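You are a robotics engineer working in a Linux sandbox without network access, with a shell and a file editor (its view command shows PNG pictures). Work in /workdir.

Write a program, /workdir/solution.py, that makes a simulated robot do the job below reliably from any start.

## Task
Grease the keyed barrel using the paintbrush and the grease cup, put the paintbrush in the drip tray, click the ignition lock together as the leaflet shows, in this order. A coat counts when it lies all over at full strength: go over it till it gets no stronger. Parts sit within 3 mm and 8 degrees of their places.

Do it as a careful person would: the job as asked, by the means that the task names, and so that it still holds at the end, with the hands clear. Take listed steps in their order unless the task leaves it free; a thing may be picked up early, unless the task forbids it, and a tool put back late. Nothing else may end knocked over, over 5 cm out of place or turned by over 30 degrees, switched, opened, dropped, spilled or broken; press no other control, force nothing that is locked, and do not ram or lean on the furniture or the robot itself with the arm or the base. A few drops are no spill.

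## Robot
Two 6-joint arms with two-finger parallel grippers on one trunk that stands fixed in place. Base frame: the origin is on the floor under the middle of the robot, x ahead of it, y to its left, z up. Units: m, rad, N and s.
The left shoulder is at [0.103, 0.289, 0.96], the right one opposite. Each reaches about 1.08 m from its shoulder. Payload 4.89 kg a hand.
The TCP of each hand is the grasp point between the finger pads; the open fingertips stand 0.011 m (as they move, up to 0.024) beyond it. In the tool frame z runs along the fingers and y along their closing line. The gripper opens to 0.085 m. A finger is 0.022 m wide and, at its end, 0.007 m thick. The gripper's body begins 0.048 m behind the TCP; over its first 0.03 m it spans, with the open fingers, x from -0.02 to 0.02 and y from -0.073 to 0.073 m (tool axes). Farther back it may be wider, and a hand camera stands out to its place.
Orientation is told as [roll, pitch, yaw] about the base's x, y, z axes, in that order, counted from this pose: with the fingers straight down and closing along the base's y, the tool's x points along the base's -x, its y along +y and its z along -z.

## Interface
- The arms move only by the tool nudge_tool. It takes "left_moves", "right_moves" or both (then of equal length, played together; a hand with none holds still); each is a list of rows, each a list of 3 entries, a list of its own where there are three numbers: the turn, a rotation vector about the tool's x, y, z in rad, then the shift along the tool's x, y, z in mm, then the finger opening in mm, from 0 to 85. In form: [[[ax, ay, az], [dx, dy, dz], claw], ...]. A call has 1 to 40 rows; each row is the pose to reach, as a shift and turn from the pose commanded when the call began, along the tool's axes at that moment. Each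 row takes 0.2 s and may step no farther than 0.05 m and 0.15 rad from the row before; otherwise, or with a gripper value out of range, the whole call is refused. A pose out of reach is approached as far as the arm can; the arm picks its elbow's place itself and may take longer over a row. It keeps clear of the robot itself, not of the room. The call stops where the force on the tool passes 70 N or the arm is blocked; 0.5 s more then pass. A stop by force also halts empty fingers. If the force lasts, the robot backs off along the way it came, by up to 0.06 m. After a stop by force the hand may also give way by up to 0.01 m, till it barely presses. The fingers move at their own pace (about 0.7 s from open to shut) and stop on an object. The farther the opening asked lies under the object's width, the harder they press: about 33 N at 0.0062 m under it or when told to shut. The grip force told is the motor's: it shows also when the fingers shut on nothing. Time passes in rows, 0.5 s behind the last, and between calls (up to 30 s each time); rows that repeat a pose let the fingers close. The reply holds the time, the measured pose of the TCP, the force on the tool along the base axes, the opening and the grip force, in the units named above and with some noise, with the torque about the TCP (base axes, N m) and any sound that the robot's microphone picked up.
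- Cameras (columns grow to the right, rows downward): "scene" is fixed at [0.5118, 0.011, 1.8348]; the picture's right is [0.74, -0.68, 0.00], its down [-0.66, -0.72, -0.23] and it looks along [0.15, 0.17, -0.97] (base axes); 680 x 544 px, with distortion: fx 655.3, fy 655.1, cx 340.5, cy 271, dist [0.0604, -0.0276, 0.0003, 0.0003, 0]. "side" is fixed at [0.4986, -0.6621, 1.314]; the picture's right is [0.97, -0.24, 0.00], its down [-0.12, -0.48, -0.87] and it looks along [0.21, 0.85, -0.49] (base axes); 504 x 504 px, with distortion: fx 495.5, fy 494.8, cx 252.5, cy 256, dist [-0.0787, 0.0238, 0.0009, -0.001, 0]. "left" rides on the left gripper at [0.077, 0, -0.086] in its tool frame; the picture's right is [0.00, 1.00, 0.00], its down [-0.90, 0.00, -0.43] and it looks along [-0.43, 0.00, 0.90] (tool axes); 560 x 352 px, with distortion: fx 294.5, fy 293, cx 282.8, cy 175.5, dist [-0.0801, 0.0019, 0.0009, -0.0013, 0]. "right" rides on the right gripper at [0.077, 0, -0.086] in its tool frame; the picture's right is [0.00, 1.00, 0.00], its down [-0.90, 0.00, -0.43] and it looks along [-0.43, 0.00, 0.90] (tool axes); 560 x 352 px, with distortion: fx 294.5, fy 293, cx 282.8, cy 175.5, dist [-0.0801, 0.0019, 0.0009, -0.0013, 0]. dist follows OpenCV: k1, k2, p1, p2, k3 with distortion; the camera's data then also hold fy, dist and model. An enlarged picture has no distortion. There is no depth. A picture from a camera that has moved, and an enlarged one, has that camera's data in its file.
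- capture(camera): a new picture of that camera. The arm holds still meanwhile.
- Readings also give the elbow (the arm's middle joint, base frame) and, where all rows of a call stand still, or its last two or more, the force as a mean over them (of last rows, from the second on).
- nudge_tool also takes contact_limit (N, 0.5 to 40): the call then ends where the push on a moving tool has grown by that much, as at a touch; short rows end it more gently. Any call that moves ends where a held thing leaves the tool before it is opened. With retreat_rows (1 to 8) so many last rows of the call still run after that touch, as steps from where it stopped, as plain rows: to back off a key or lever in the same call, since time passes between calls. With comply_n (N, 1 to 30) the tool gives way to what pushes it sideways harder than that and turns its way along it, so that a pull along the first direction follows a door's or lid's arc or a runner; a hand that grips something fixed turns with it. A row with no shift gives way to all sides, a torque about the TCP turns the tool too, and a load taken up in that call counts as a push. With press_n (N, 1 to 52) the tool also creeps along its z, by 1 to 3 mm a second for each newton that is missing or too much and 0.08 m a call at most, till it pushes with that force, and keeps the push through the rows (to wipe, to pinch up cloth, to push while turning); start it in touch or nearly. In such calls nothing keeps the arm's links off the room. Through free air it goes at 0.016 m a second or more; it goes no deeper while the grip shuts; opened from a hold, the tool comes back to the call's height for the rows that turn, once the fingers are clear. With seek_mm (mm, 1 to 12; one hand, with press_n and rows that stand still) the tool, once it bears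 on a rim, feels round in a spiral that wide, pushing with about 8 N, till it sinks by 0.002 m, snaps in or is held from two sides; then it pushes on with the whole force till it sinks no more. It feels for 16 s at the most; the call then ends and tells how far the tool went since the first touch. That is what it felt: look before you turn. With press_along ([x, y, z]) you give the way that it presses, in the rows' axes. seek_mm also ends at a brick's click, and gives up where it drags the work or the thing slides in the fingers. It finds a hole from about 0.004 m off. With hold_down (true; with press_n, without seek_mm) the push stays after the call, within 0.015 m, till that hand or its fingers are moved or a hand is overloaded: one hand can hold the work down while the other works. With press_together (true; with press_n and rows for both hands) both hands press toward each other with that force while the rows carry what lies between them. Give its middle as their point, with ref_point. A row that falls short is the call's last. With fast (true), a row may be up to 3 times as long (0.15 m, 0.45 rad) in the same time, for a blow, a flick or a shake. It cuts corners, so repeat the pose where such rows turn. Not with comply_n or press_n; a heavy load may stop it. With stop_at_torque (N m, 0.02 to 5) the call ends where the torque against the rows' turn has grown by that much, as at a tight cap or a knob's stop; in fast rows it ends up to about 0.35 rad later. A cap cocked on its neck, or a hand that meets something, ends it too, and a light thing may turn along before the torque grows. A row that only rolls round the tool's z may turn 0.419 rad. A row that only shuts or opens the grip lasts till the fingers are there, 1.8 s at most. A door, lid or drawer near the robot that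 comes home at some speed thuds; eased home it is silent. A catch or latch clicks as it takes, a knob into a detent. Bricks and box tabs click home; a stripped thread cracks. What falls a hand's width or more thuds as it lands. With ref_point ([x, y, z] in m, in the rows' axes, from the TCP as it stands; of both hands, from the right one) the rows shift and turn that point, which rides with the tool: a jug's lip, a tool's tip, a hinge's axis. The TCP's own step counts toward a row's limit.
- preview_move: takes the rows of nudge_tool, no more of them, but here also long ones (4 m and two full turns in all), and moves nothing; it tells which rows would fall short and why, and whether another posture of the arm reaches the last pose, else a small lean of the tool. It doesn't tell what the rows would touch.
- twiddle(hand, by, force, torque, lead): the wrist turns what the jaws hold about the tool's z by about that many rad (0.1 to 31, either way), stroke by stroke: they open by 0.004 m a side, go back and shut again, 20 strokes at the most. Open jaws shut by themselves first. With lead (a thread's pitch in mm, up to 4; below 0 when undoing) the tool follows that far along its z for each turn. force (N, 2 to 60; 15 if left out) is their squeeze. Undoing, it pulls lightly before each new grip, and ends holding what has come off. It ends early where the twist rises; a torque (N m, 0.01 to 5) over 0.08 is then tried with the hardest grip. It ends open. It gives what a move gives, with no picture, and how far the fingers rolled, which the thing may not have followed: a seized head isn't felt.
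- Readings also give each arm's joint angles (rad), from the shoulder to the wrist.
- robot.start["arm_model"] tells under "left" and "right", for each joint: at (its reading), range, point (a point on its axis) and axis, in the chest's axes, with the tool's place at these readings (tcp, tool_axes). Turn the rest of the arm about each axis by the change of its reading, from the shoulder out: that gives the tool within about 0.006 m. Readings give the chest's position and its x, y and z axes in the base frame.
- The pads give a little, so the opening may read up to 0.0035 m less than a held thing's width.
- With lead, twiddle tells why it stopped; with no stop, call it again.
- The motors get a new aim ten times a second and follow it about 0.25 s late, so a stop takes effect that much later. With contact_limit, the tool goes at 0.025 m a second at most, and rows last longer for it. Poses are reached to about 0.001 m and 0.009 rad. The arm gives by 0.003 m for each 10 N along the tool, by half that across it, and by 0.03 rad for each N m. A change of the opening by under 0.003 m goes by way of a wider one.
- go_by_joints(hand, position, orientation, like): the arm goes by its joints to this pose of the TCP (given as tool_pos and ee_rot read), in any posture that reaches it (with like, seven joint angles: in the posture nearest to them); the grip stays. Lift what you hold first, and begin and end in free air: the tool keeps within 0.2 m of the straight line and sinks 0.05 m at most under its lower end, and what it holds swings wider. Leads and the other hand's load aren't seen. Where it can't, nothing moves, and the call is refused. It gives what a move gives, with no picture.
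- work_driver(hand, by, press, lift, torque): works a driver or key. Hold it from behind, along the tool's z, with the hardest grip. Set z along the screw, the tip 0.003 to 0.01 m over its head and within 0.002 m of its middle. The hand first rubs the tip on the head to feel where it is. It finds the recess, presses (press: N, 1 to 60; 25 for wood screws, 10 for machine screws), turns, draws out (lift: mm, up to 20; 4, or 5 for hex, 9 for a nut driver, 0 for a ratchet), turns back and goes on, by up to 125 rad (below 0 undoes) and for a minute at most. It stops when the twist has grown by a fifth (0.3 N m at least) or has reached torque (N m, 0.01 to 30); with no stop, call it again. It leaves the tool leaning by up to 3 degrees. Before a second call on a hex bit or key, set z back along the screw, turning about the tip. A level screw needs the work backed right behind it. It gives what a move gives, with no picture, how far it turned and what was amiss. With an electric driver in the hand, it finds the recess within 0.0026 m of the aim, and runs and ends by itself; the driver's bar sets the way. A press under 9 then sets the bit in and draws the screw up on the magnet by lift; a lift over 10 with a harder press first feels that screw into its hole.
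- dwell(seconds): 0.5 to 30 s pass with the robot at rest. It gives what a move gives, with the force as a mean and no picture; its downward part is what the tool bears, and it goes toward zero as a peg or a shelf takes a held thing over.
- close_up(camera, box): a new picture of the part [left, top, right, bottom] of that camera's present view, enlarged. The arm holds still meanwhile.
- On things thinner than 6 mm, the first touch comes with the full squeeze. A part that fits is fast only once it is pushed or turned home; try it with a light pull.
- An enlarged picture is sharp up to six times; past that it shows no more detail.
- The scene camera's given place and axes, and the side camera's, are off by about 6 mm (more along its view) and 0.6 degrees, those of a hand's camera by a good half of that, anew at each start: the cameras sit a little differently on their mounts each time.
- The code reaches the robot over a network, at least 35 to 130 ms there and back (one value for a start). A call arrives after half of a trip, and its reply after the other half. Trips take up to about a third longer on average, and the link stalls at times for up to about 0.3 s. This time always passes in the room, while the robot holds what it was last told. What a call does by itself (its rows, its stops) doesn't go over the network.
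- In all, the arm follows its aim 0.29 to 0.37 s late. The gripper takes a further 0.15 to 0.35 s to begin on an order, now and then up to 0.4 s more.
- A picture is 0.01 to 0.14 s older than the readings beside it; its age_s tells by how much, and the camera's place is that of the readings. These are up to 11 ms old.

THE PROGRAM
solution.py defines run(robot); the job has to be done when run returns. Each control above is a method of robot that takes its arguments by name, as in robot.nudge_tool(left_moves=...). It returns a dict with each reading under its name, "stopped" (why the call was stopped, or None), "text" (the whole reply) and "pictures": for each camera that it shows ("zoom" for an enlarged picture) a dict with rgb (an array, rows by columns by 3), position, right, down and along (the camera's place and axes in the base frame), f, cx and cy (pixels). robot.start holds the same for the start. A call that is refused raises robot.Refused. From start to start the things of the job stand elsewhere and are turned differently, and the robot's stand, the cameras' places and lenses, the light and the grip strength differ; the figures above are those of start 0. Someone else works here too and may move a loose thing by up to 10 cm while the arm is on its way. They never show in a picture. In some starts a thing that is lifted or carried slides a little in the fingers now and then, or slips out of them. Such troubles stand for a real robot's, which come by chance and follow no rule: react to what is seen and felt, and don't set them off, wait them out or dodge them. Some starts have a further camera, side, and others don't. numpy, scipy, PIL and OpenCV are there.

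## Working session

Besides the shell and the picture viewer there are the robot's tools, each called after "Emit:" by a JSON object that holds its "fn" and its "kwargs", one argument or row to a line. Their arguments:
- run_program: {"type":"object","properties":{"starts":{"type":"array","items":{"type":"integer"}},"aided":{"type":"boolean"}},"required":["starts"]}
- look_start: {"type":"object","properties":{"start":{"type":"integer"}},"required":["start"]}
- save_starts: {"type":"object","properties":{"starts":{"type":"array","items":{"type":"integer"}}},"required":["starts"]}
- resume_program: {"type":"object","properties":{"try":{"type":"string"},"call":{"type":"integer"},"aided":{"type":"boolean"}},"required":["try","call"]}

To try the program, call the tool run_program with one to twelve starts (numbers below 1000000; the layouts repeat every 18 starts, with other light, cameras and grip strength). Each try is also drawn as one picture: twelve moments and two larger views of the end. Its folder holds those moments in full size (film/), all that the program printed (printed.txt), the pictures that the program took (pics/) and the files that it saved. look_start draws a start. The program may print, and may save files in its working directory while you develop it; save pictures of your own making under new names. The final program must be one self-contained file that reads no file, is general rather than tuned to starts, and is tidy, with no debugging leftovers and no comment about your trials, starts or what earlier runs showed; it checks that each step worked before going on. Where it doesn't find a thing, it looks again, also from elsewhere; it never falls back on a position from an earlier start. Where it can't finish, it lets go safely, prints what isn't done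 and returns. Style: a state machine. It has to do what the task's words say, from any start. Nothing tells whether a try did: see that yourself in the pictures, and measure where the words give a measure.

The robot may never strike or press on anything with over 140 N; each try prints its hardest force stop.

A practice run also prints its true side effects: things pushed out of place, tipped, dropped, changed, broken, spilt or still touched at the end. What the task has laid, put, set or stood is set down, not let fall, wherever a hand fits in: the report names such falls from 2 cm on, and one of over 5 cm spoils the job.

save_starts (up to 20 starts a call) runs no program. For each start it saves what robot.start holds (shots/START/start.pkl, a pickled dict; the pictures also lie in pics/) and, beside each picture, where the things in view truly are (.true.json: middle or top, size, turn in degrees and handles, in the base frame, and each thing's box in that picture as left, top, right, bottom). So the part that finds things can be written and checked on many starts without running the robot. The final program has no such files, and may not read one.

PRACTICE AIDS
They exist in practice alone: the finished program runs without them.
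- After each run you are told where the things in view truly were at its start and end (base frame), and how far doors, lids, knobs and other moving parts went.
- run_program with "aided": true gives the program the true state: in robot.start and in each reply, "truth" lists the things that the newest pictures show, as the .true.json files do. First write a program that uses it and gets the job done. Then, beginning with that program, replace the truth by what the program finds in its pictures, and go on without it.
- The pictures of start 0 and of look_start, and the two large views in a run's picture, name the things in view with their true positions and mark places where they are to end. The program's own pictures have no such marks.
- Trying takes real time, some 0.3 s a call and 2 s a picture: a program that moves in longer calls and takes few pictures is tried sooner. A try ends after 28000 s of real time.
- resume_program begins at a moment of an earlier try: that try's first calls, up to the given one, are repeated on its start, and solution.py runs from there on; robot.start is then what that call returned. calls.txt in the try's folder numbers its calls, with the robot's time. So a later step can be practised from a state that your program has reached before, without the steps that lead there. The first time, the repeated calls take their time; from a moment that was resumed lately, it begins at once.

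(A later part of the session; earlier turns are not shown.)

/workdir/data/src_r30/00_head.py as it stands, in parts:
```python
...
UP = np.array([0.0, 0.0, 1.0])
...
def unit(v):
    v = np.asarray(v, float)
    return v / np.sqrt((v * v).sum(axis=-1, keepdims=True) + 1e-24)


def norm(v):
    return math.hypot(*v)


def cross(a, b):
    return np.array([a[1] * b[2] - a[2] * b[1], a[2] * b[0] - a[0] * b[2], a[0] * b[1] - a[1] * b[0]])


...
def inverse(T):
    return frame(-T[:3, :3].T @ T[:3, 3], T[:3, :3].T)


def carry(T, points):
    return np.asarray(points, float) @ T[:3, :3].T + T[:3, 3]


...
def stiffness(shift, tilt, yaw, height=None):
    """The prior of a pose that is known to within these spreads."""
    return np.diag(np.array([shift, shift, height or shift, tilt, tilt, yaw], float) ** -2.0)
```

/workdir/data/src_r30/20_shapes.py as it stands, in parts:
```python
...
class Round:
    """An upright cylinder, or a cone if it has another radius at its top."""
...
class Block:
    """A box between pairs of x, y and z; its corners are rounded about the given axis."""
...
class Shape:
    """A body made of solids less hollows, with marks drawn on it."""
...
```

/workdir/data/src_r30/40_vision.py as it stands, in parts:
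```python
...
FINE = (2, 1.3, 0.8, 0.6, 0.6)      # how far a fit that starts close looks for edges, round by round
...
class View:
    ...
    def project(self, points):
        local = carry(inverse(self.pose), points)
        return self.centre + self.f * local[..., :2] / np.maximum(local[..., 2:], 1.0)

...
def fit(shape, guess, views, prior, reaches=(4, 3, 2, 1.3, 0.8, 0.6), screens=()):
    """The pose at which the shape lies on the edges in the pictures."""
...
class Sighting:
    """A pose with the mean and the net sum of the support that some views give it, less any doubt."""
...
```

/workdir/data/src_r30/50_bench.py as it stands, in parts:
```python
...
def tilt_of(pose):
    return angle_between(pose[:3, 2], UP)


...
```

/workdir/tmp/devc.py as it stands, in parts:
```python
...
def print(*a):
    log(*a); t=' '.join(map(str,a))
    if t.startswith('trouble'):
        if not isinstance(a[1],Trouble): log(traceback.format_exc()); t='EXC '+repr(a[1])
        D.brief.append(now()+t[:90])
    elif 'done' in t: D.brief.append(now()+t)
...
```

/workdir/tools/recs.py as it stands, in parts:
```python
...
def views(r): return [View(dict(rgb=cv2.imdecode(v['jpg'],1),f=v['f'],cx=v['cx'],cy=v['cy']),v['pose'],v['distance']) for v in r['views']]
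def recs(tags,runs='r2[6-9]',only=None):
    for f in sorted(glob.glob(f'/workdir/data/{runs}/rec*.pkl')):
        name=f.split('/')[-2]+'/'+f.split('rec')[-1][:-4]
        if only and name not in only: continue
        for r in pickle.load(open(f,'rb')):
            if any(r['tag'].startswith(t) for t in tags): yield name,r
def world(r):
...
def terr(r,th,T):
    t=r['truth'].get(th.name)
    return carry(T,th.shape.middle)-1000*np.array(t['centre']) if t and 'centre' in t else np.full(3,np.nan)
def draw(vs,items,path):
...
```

```bash
cd /workdir; grep -B6 -A3 "fell short" data/r30/log9.txt | cut -c1-260; sed -n '68,74p;198,202p;400,405p' runs/030_start9/calls.txt | cut -c1-400; grep -c "fell short" data/r2*/log*.txt | grep -v ":0"
```

```text
 153.7 #58     inspect face cap [211.7 250.1  14.8] t96 y6 s0.40 raw0.40 guess[210.1 232.5   5.4] | err[259.2  -9.3   5.1] Tt17 Ty29.0
 165.5 #62     inspect face cap [88.5 68.6 26.6] t94 y0 s0.00 raw0.46 guess[84.9 41.4 17.6] | err[ 135.5 -190.9   17.2] Tt17 Ty29.0
 176.4 #66     inspect face cap [-46.5 252.8   4.6] t17 y-157 s0.76 raw0.76 guess[-44.3 260.3   5.4] | err[0.4 0.4 0.8] Tt17 Ty29.0
 193.6 #70     inspect keyed barrel [ 66.7 189.9   8.4] t0 y-166 s0.66 raw0.66 guess[ 65.3 187.8  37.3] | err[-0.4 -0.  -0.3] Tt0 Ty-76.0
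 193.6 #70     194 s  TAKE_BRUSH
 193.6 #70     grip paintbrush right c2.9 w8.0 a90 z88 lean0 goal [ 105.  -219.8    9.4] t90 y-180
 205.3 #71   trouble: the right arm did not arrive: it fell short
 205.3 #71     205 s  RECOVER
 206.6 #72      eased [ 51.  179.4 140.7] F[ 0.7  0.7 -0.2]
 208.0 #73      eased [-123.1  -42.8   83.5] F[0.  0.8 0.8]
--
 446.4 #193    inspect contact rotor [-25.5  60.2   4.6] t25 y-146 s0.67 raw0.67 guess[-29.4  59.9  18.6] | err[ 1.   2.7 -1.3] Tt44 Ty-8.0
 446.4 #193    scores [0.59, 0.62, 0.54, 0.71, 0.55, 0.46, 0.34]
 446.4 #193    446 s  FIT_PART
 446.4 #193    grip contact rotor left c3.2 w22 a0 z13 lean25 goal [ 0.  0. 24.] t0 y-93
 460.7 #195    refine contact rotor [-26.2  59.8   4.6] t25 y-147 s0.62 d[-0.7 -0.4  0. ][-0.   0.  -0.5] | err[ 0.4  2.4 -1.3] Tt44 Ty-8.0
 468.1 #200      MOVED contact rotor [788.  44. 754.] [795.  45. 755.] -8.0 -28.0 37
 468.1 #200  trouble: the left arm did not arrive: it fell short
 468.1 #200    468 s  RECOVER
 469.0 #201      MOVED contact rotor [795.  45. 755.] [806.  43. 754.] -28.0 -23.0 53
 469.0 #201      ~ ['stopped in row 2 (left hand): the held thing left the tool; the commanded pose is now the measured one']
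--
 855.2 #391    scores [0.59, 0.62, 0.54, 0.34]
 855.2 #391    855 s  FIT_PART
 855.2 #391    grip keyed barrel left c0.1 w6.4 a0 z41 lean0 goal [ 0.  0. 39.] t0 y-180
 864.2 #393    refine keyed barrel [ 66.5 189.7   8.4] t0 y-166 s0.63 d[-0.2 -0.1  0. ][ 0.1  0.1 -0.2] | err[-0.6 -0.2 -0.3] Tt0 Ty-76.0
 872.6 #399    gripped w=6.1 f=30
 878.6 #402     feel left free [-2.2 -2.7 82. ] t0 y-180 F[-0.4 -0.8 -0.6] left [2.2 2.8 1. ]
 883.9 #403  trouble: the right arm did not arrive: it fell short
 883.9 #403    884 s  RECOVER
 885.2 #404     eased [-2.1 -2.6 82. ] t0 y-180 F[-0.6  0.2  0.3]
 886.6 #405     eased [ -43.7 -161.6  205.8] F[-0.8 -0.1 -0.2]
68 189.2 s close_up
69 193.6 s nudge_tool
70 193.6 s close_up
71 205.3 s nudge_tool
72 206.6 s nudge_tool
73 208.0 s nudge_tool
74 212.9 s nudge_tool
198 465.8 s nudge_tool
199 466.7 s nudge_tool
200 468.1 s nudge_tool
201 469.0 s nudge_tool
202 470.3 s nudge_tool
400 874.2 s nudge_tool
401 877.0 s nudge_tool
402 878.6 s nudge_tool
403 883.9 s nudge_tool
404 885.2 s nudge_tool
405 886.6 s nudge_tool
data/r26/log13.txt:2
data/r28/log31.txt:1
```

```bash
cd /workdir; export OMP_NUM_THREADS=1; cat > tmp/t64.py <<'E'
exec(open('/workdir/tools/recs.py').read())
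out=[]
for name,n in (('r30/12',212),('r30/4',185),('r30/17',196),('r30/7',198),('r30/13',317),('r30/6',124)):
    rs=[r for _,r in recs(['over'],runs='r30',only=[name])]
    a=[r for r in rs if r['n']<n][-1]; b=[r for r in rs if r['n']>n][0]
    va,vb=views(a)[0],views(b)[0]
    d=cv2.GaussianBlur(vb.tone-va.tone,(0,0),1.0); print(np.median(d,axis=(0,1))*100, np.percentile(np.linalg.norm(d-np.median(d,axis=(0,1)),axis=2),[50,90,99])*100)
    d=np.linalg.norm(d-np.median(d,axis=(0,1)),axis=2)
    im=np.vstack([vb.rgb,np.clip(d*600,0,255)[...,None]*np.ones(3)]).astype(np.uint8)
    out.append(cv2.resize(im,None,fx=.4,fy=.4,interpolation=cv2.INTER_AREA))
h=min(i.shape[0] for i in out)
cv2.imwrite('tmp/o.png',np.hstack([i[:h] for i in out])[...,::-1])
out=[]
for name,n,tag in (('r30/13',355,'ins_'),('r30/6',355,'ins_'),('r30/6',357,'ref_'),('r30/6',183,'ins_')):
    r=[r for _,r in recs([tag],runs='r30',only=[name]) if r['n']==n][0]
    b,E,th=world(r); vs=views(r)
    out.append(draw((vs*2)[:2],[(th.shape,r['pose'],())],None))
cv2.imwrite('tmp/o.jpg',np.vstack(out))
E
python3 tmp/t64.py
```

```text
[-0. -0. -0.] [ 0.5  1.5 26.1]
[-0. -0. -0.] [ 0.6  3.9 65.5]
[ 0. -0.  0.] [ 0.6  4.9 77.1]
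[0. 0. 0.] [ 0.5  1.4 10.6]
[-0. -0. -0.] [ 0.6  1.3 11. ]
[0. 0. 0.] [0.5 1.3 5.7]
```

View /workdir/tmp/o.png

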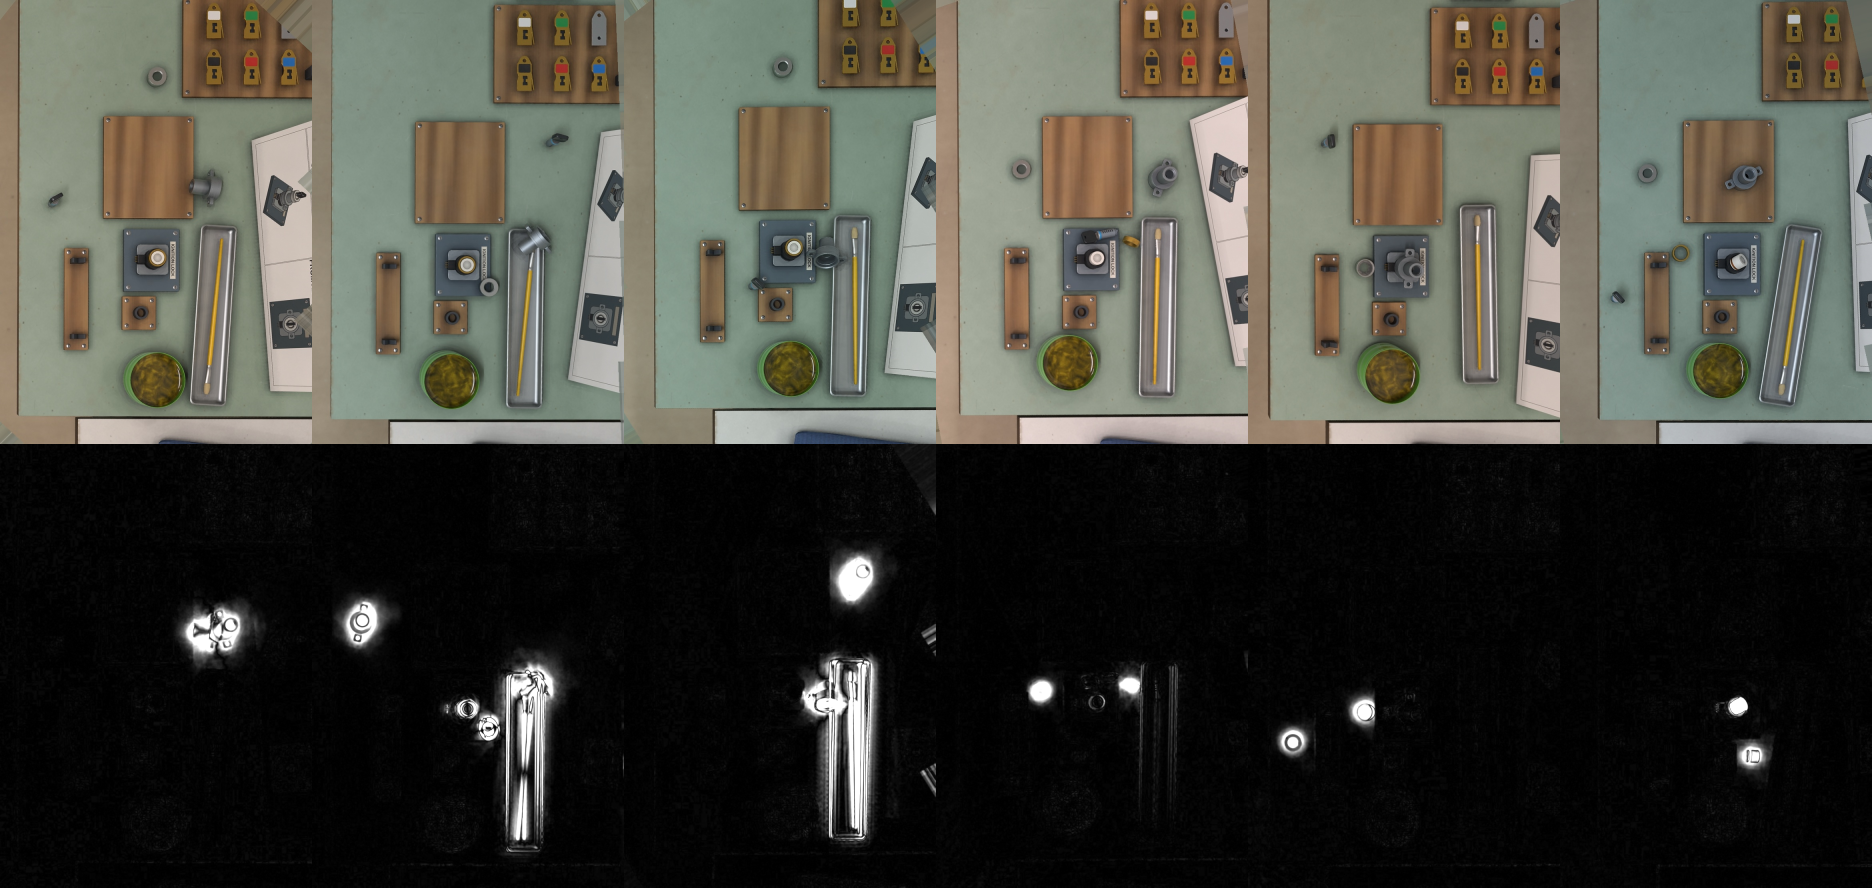

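View /workdir/tmp/o.jpg

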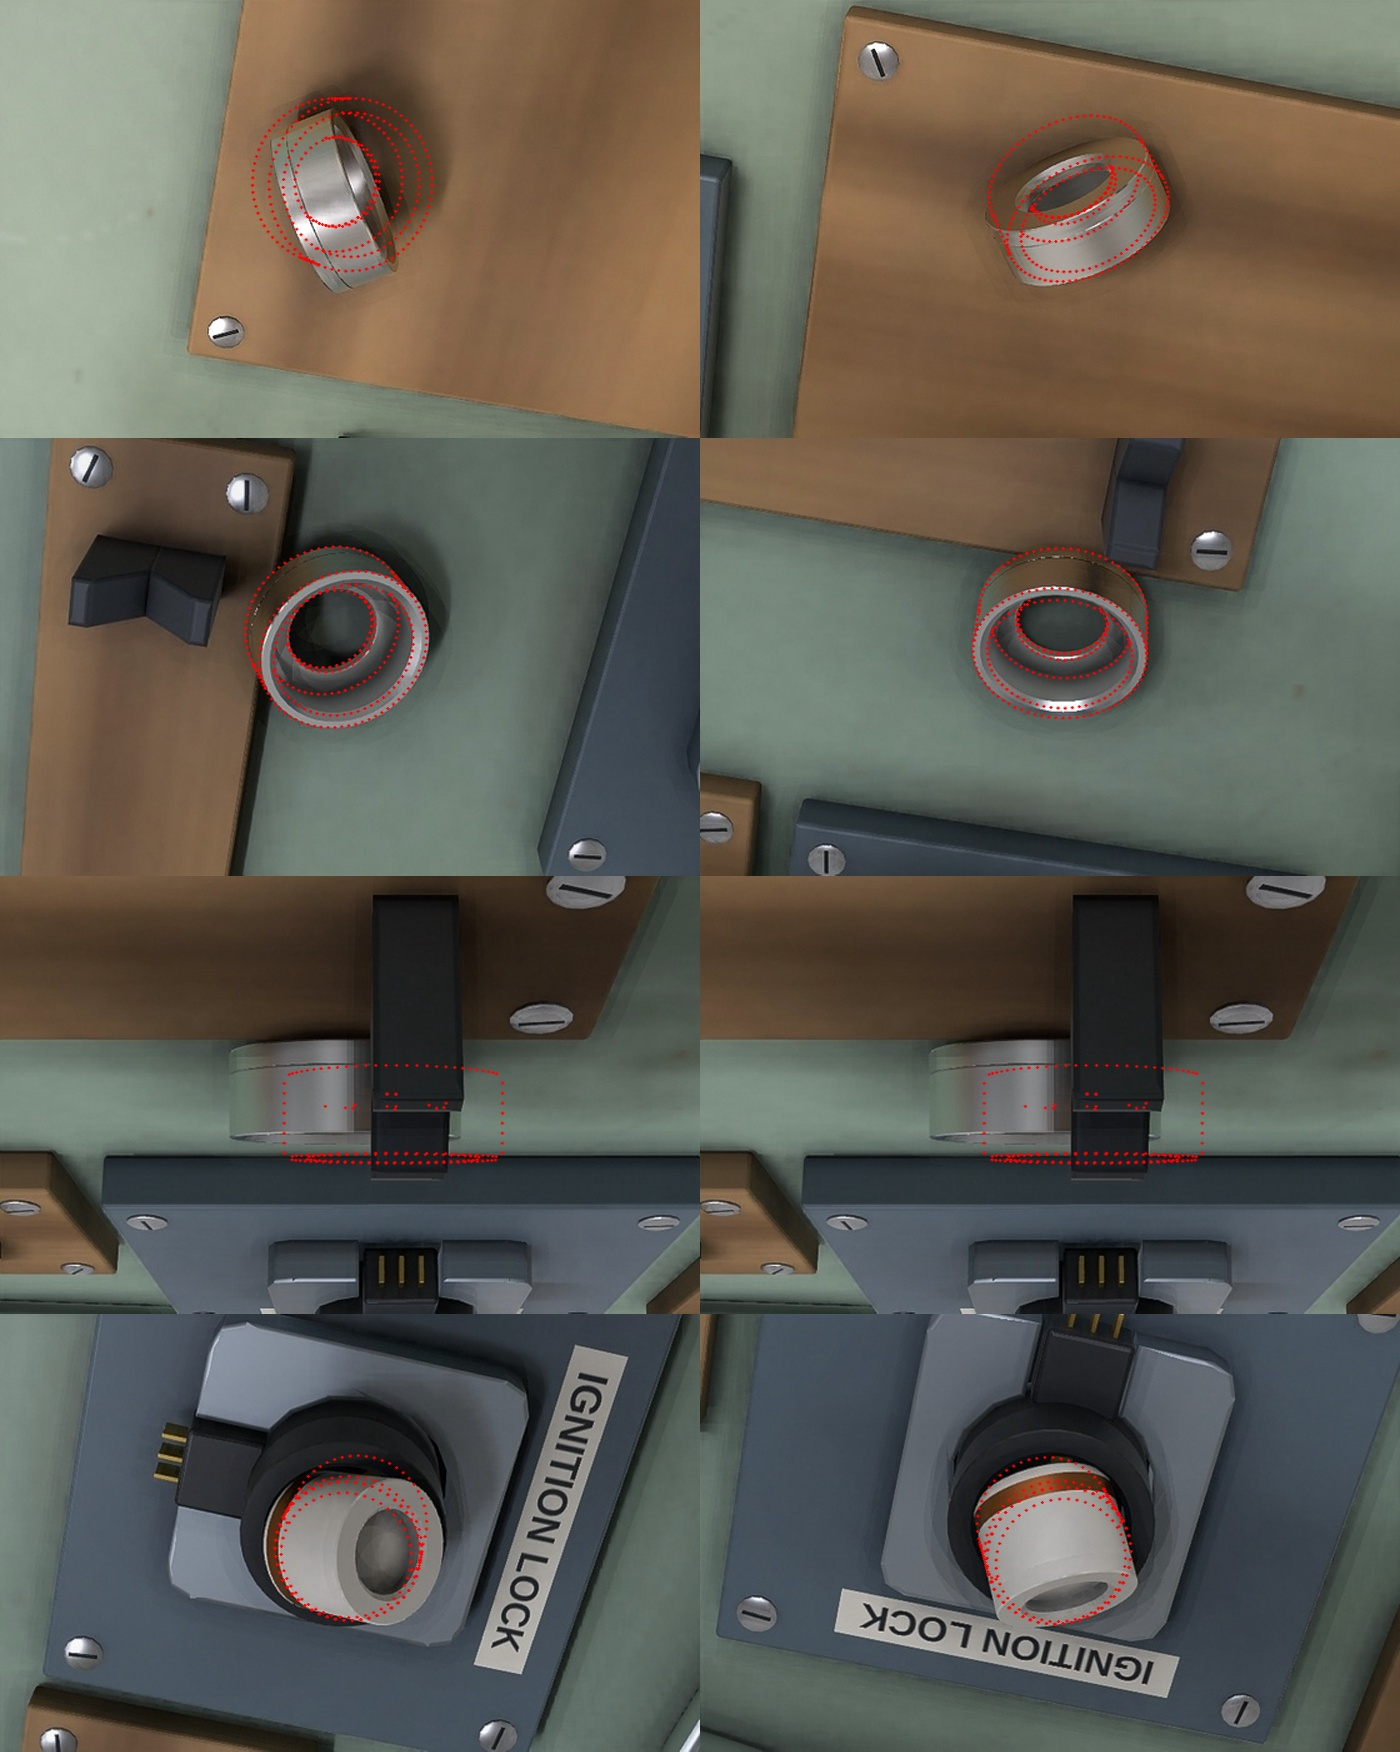

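```bash
cd /workdir; export OMP_NUM_THREADS=1; cat tmp/t56.py; cat > tmp/t65.py <<'E'
exec(open('/workdir/tools/recs.py').read())
r=[r for _,r in recs(['ins_'],runs='r30',only=['r30/12']) if r['n']==260][0]
b,E,th=world(r); vs=views(r); T=r['pose']
ims=[]
for v in vs:
    # orthographic-like resample in the plane through the axis facing the camera
    e=carry(inverse(T),v.eye); a=unit(np.array([e[0],e[1],0])); s=cross(UP,a)
    im=cv2.resize(v.rgb.astype(np.uint8),None,fx=3,fy=3,interpolation=cv2.INTER_CUBIC)
    for z in range(0,43,2):
        for P in [a*(19.6 if z<17 else 12.2)+z*UP]+([np.array([7*np.sign(a[0]),y,z]) for y in (-30,30)] if z<17 else []):
            u=(v.project(carry(T,P))+.5)*3-.5; cv2.circle(im,tuple(u.astype(int)),2 if z%10 else 3,(255,0,0) if z%10 else (0,255,0),-1)
    c=((v.project(carry(T,th.shape.middle)))*3).astype(int); ims.append(im[max(0,c[1]-330):c[1]+330,c[0]-350:c[0]+350])
h=min(i.shape[0] for i in ims)
cv2.imwrite('tmp/o.png',np.hstack([i[:h] for i in ims])[...,::-1])
E
python3 tmp/t65.py
```

```text
exec(open('/workdir/tools/recs.py').read())
# re-identify recorded inspections
tags=sys.argv[1].split(','); only=sys.argv[2:] or None
for name,r in recs(tags,runs='r2[7-9]',only=only):
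    b,E,th=world(r); vs=views(r); g=r['guess']; th.pose=None; t0=time.time()
    sc=b.screens(carry(g,th.shape.middle),th)
    bare=r['nest']; 
    bt=np.array([4.6,-0.16,-0.1])
    _n=norm
    s=E.identify(th,g,vs,sc,bt); raw=Sighting(th.shape,s.pose,vs,sc).score
    t=r['truth'].get(th.name,{})
    print(name,r['n'],th.name[-5:],f"old {terr(r,th,r['pose'])} t{tilt_of(r['pose'])/DEG:.0f} y{bearing(r['pose'][:3,0])/DEG:.0f} s{Sighting(th.shape,r['pose'],vs,sc).score:.2f} | new {terr(r,th,s.pose)} t{tilt_of(s.pose)/DEG:.0f} y{bearing(s.pose[:3,0])/DEG:.0f} s{raw:.2f} | Tt{t.get('tilt')} Ty{t.get('yaw')} {time.time()-t0:.0f}s",flush=True)
```

View /workdir/tmp/o.png

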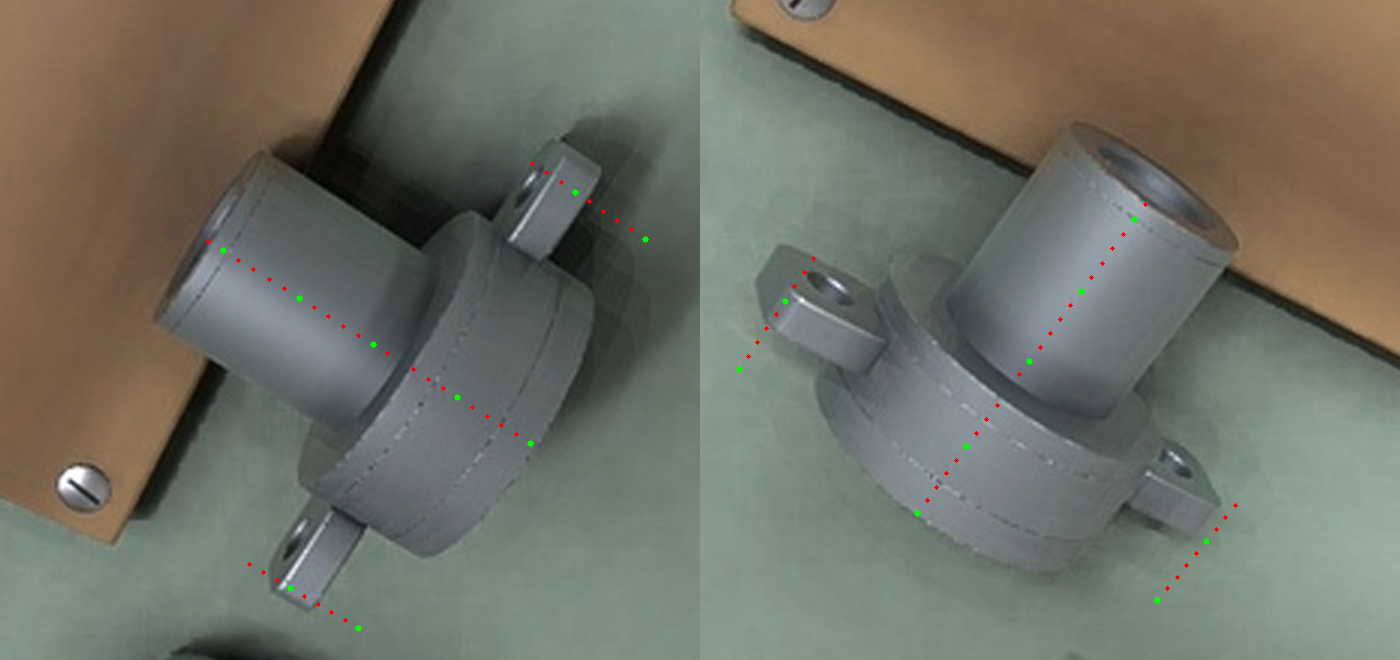

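```bash
cd /workdir; export OMP_NUM_THREADS=1; cat > tmp/t66.py <<'E'
exec(open('/workdir/tools/recs.py').read())
data=[]
for name,r in recs(['ins_sing'],runs='r30'):
    b,E,th=world(r); e=terr(r,th,r['pose'])
    if norm(e)<2.5: data.append((name,r['n'],views(r),r['pose']))
lying=[d for d in data if tilt_of(d[3])>1][:6]; up=[d for d in data if tilt_of(d[3])<1][:8]
print(len(lying),len(up))
def make(p):
    return Shape([Round(p['R'], 0, p['H']), Round(p['r'], p['H'], p['T']), Block((-p['w'], p['w']), (-p['L'], p['L']), (p['z0'], p['z1']), p['c'])],
                [Round(16.8, 0, 13), Round(7.1, 13, 40), Round(7.1, 40, p['T'], top=8.2),
                 Round(p['h'], p['z0'], p['z1'], at=(0, p['y'])), Round(p['h'], p['z0'], p['z1'], at=(0, -p['y']))])
def score(p):
    sh=make(p); out=[]
    for grp in (lying[::2],up[::2]):
        out.append(np.mean([Sighting(sh,fit(sh,T,vs,stiffness(2,.05,.05),FINE),vs,()).score for _,_,vs,T in grp]))
    return np.array(out)
p=dict(R=19.6,H=16.8,r=12.2,T=41.6,w=7,L=32.3,z0=11,z1=12.8,c=3,h=3.2,y=26); print(score(p)*100)
p.update(z0=7); best=score(p); print(best*100)
for step in (.8,.4):
    for k in p:
        for s in (step,-step):
            while True:
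                q=dict(p); q[k]+=s; v=score(q)
                if v.sum()>best.sum()+.002: p,best=q,v
                else: break
    print({k:round(v,1) for k,v in p.items()},best*100,flush=True)
E
timeout 570 python3 tmp/t66.py
```

```text
6 8
[34.6 60.4]
[37.3 59.4]
{'R': 19.6, 'H': 16.0, 'r': 12.2, 'T': 42.4, 'w': 7, 'L': 32.3, 'z0': 7.8, 'z1': 12.8, 'c': 3.8, 'h': 3.2, 'y': 26} [39.1 60.8]
{'R': 19.6, 'H': 16.8, 'r': 12.2, 'T': 42.4, 'w': 7, 'L': 32.7, 'z0': 7.8, 'z1': 12.8, 'c': 3.8, 'h': 3.2, 'y': 26} [42.  60.8]
```

```bash
cd /workdir; export OMP_NUM_THREADS=1; python3 -c "
import cv2; print(cv2.__version__, hasattr(cv2,'createLineSegmentDetector'))"; cat > tmp/t67.py <<'E'
exec(open('/workdir/tools/recs.py').read())
out=[]
for name,n in (('r30/4',201),('r30/17',207),('r30/4',255),('r30/13',370)):
    r=[r for _,r in recs(['ins_'],runs='r30',only=[name]) if r['n']==n][0]
    row=[]
    for v in views(r):
        t0=time.time(); im=v.rgb.astype(np.uint8).copy(); px=v.f/v.distance
        for c in range(3):
            g=np.clip((v.tone[...,c]-3.2)*100,0,255).astype(np.uint8)
            L=cv2.createLineSegmentDetector().detect(g)[0][:,0]
            for l in L:
                if norm(l[:2]-l[2:])>30*px: cv2.line(im,tuple(l[:2].astype(int)),tuple(l[2:].astype(int)),(255,0,0),max(1,int(1.6*px)))
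        print(time.time()-t0,px); row.append(im)
    out.append(np.hstack([cv2.resize(i,(560,352)) for i in row]))
cv2.imwrite('tmp/o.jpg',np.vstack(out)[...,::-1])
E
python3 tmp/t67.py
```

```text
4.12.0 True
0.07899141311645508 2.8664169222201266
0.05712556838989258 2.8663193251008847
0.08631038665771484 2.8570644966617462
0.07421875 2.861118229722775
0.06035113334655762 2.873494640700329
0.06661343574523926 2.882491946414126
0.05917668342590332 4.527607622639032
0.06274962425231934 4.541328683933684
```

View /workdir/tmp/o.jpg

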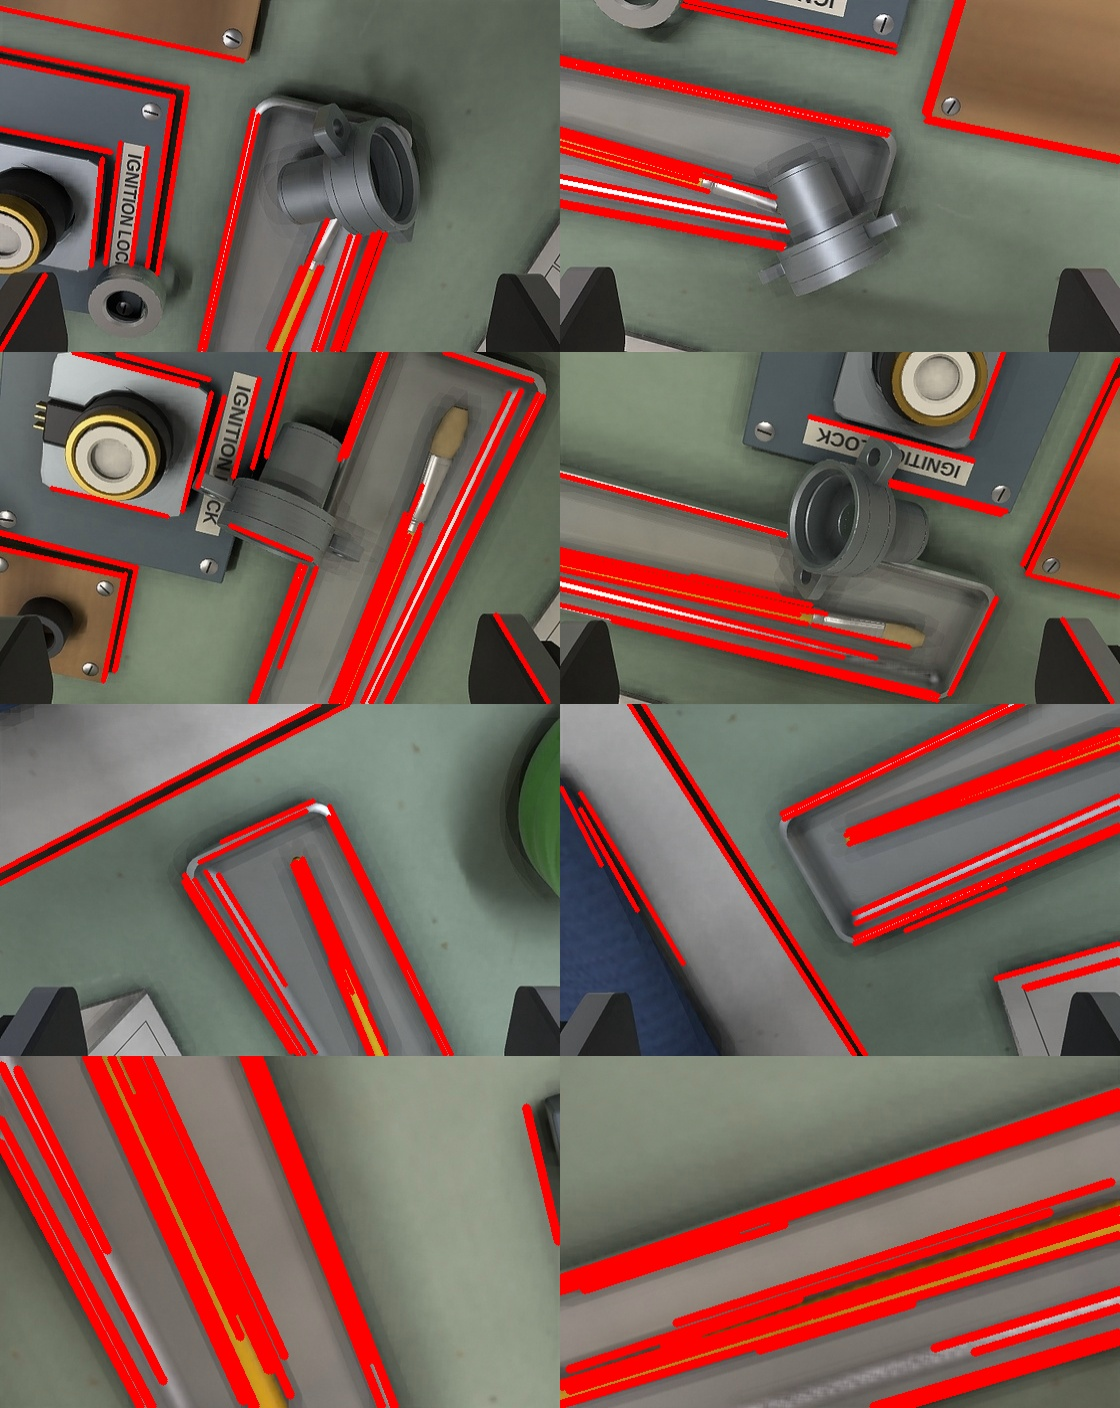

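```bash
cd /workdir; ls; wc -l src/*; cat tools/build.sh; ls runs | tail -20; ls data
```

```text
data
pics
runs
shots
solution.py
src
start0
tmp
tools
   105 src/00_head.py
   202 src/10_arm.py
   140 src/20_shapes.py
   198 src/30_models.py
   282 src/40_vision.py
    71 src/45_rig.py
   177 src/50_bench.py
   236 src/55_plan.py
    60 src/60_pilot.py
   259 src/65_eyes.py
   180 src/70_hands.py
   142 src/75_painter.py
   122 src/80_job.py
  2174 total
#!/bin/bash
cd /workdir; cat src/*.py "$@" > solution.py; python3 -m pyflakes solution.py 2>/dev/null; python3 -c "compile(open('solution.py').read(),'s','exec')"
029_start40
029_start42
029_start43
029_start45
029_start46
029_start47
029_start51
029_start52
030_start1
030_start10
030_start12
030_start13
030_start17
030_start2
030_start3
030_start4
030_start51
030_start6
030_start7
030_start9
cal0.pkl
cal1.pkl
cal10.pkl
cal11.pkl
cal12.pkl
cal13.pkl
cal14.pkl
cal15.pkl
cal16.pkl
cal17.pkl
cal2.pkl
cal3.pkl
cal4.pkl
cal5.pkl
cal6.pkl
cal7.pkl
cal8.pkl
cal9.pkl
close0.pkl
close1.pkl
close10.pkl
close11.pkl
close12.pkl
close13.pkl
close14.pkl
close15.pkl
close16.pkl
close17.pkl
close2.pkl
close3.pkl
close4.pkl
close5.pkl
close6.pkl
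close7.pkl
close8.pkl
close9.pkl
d0.pkl
d1.pkl
d10.pkl
d11.pkl
d12.pkl
d13.pkl
d14.pkl
d15.pkl
d16.pkl
d17.pkl
d2.pkl
d3.pkl
d4.pkl
d5.pkl
d6.pkl
d7.pkl
d8.pkl
d9.pkl
hand.pkl
mosaics.pkl
r24
r25
r26
r27
r28
r29
r30
scan0.pkl
scan1.pkl
scan10.pkl
scan11.pkl
scan12.pkl
scan13.pkl
scan14.pkl
scan15.pkl
scan16.pkl
scan17.pkl
scan2.pkl
scan3.pkl
scan4.pkl
scan5.pkl
scan6.pkl
scan7.pkl
scan8.pkl
scan9.pkl
side16.pkl
src_r25
src_r27
src_r28
src_r29
src_r30
```

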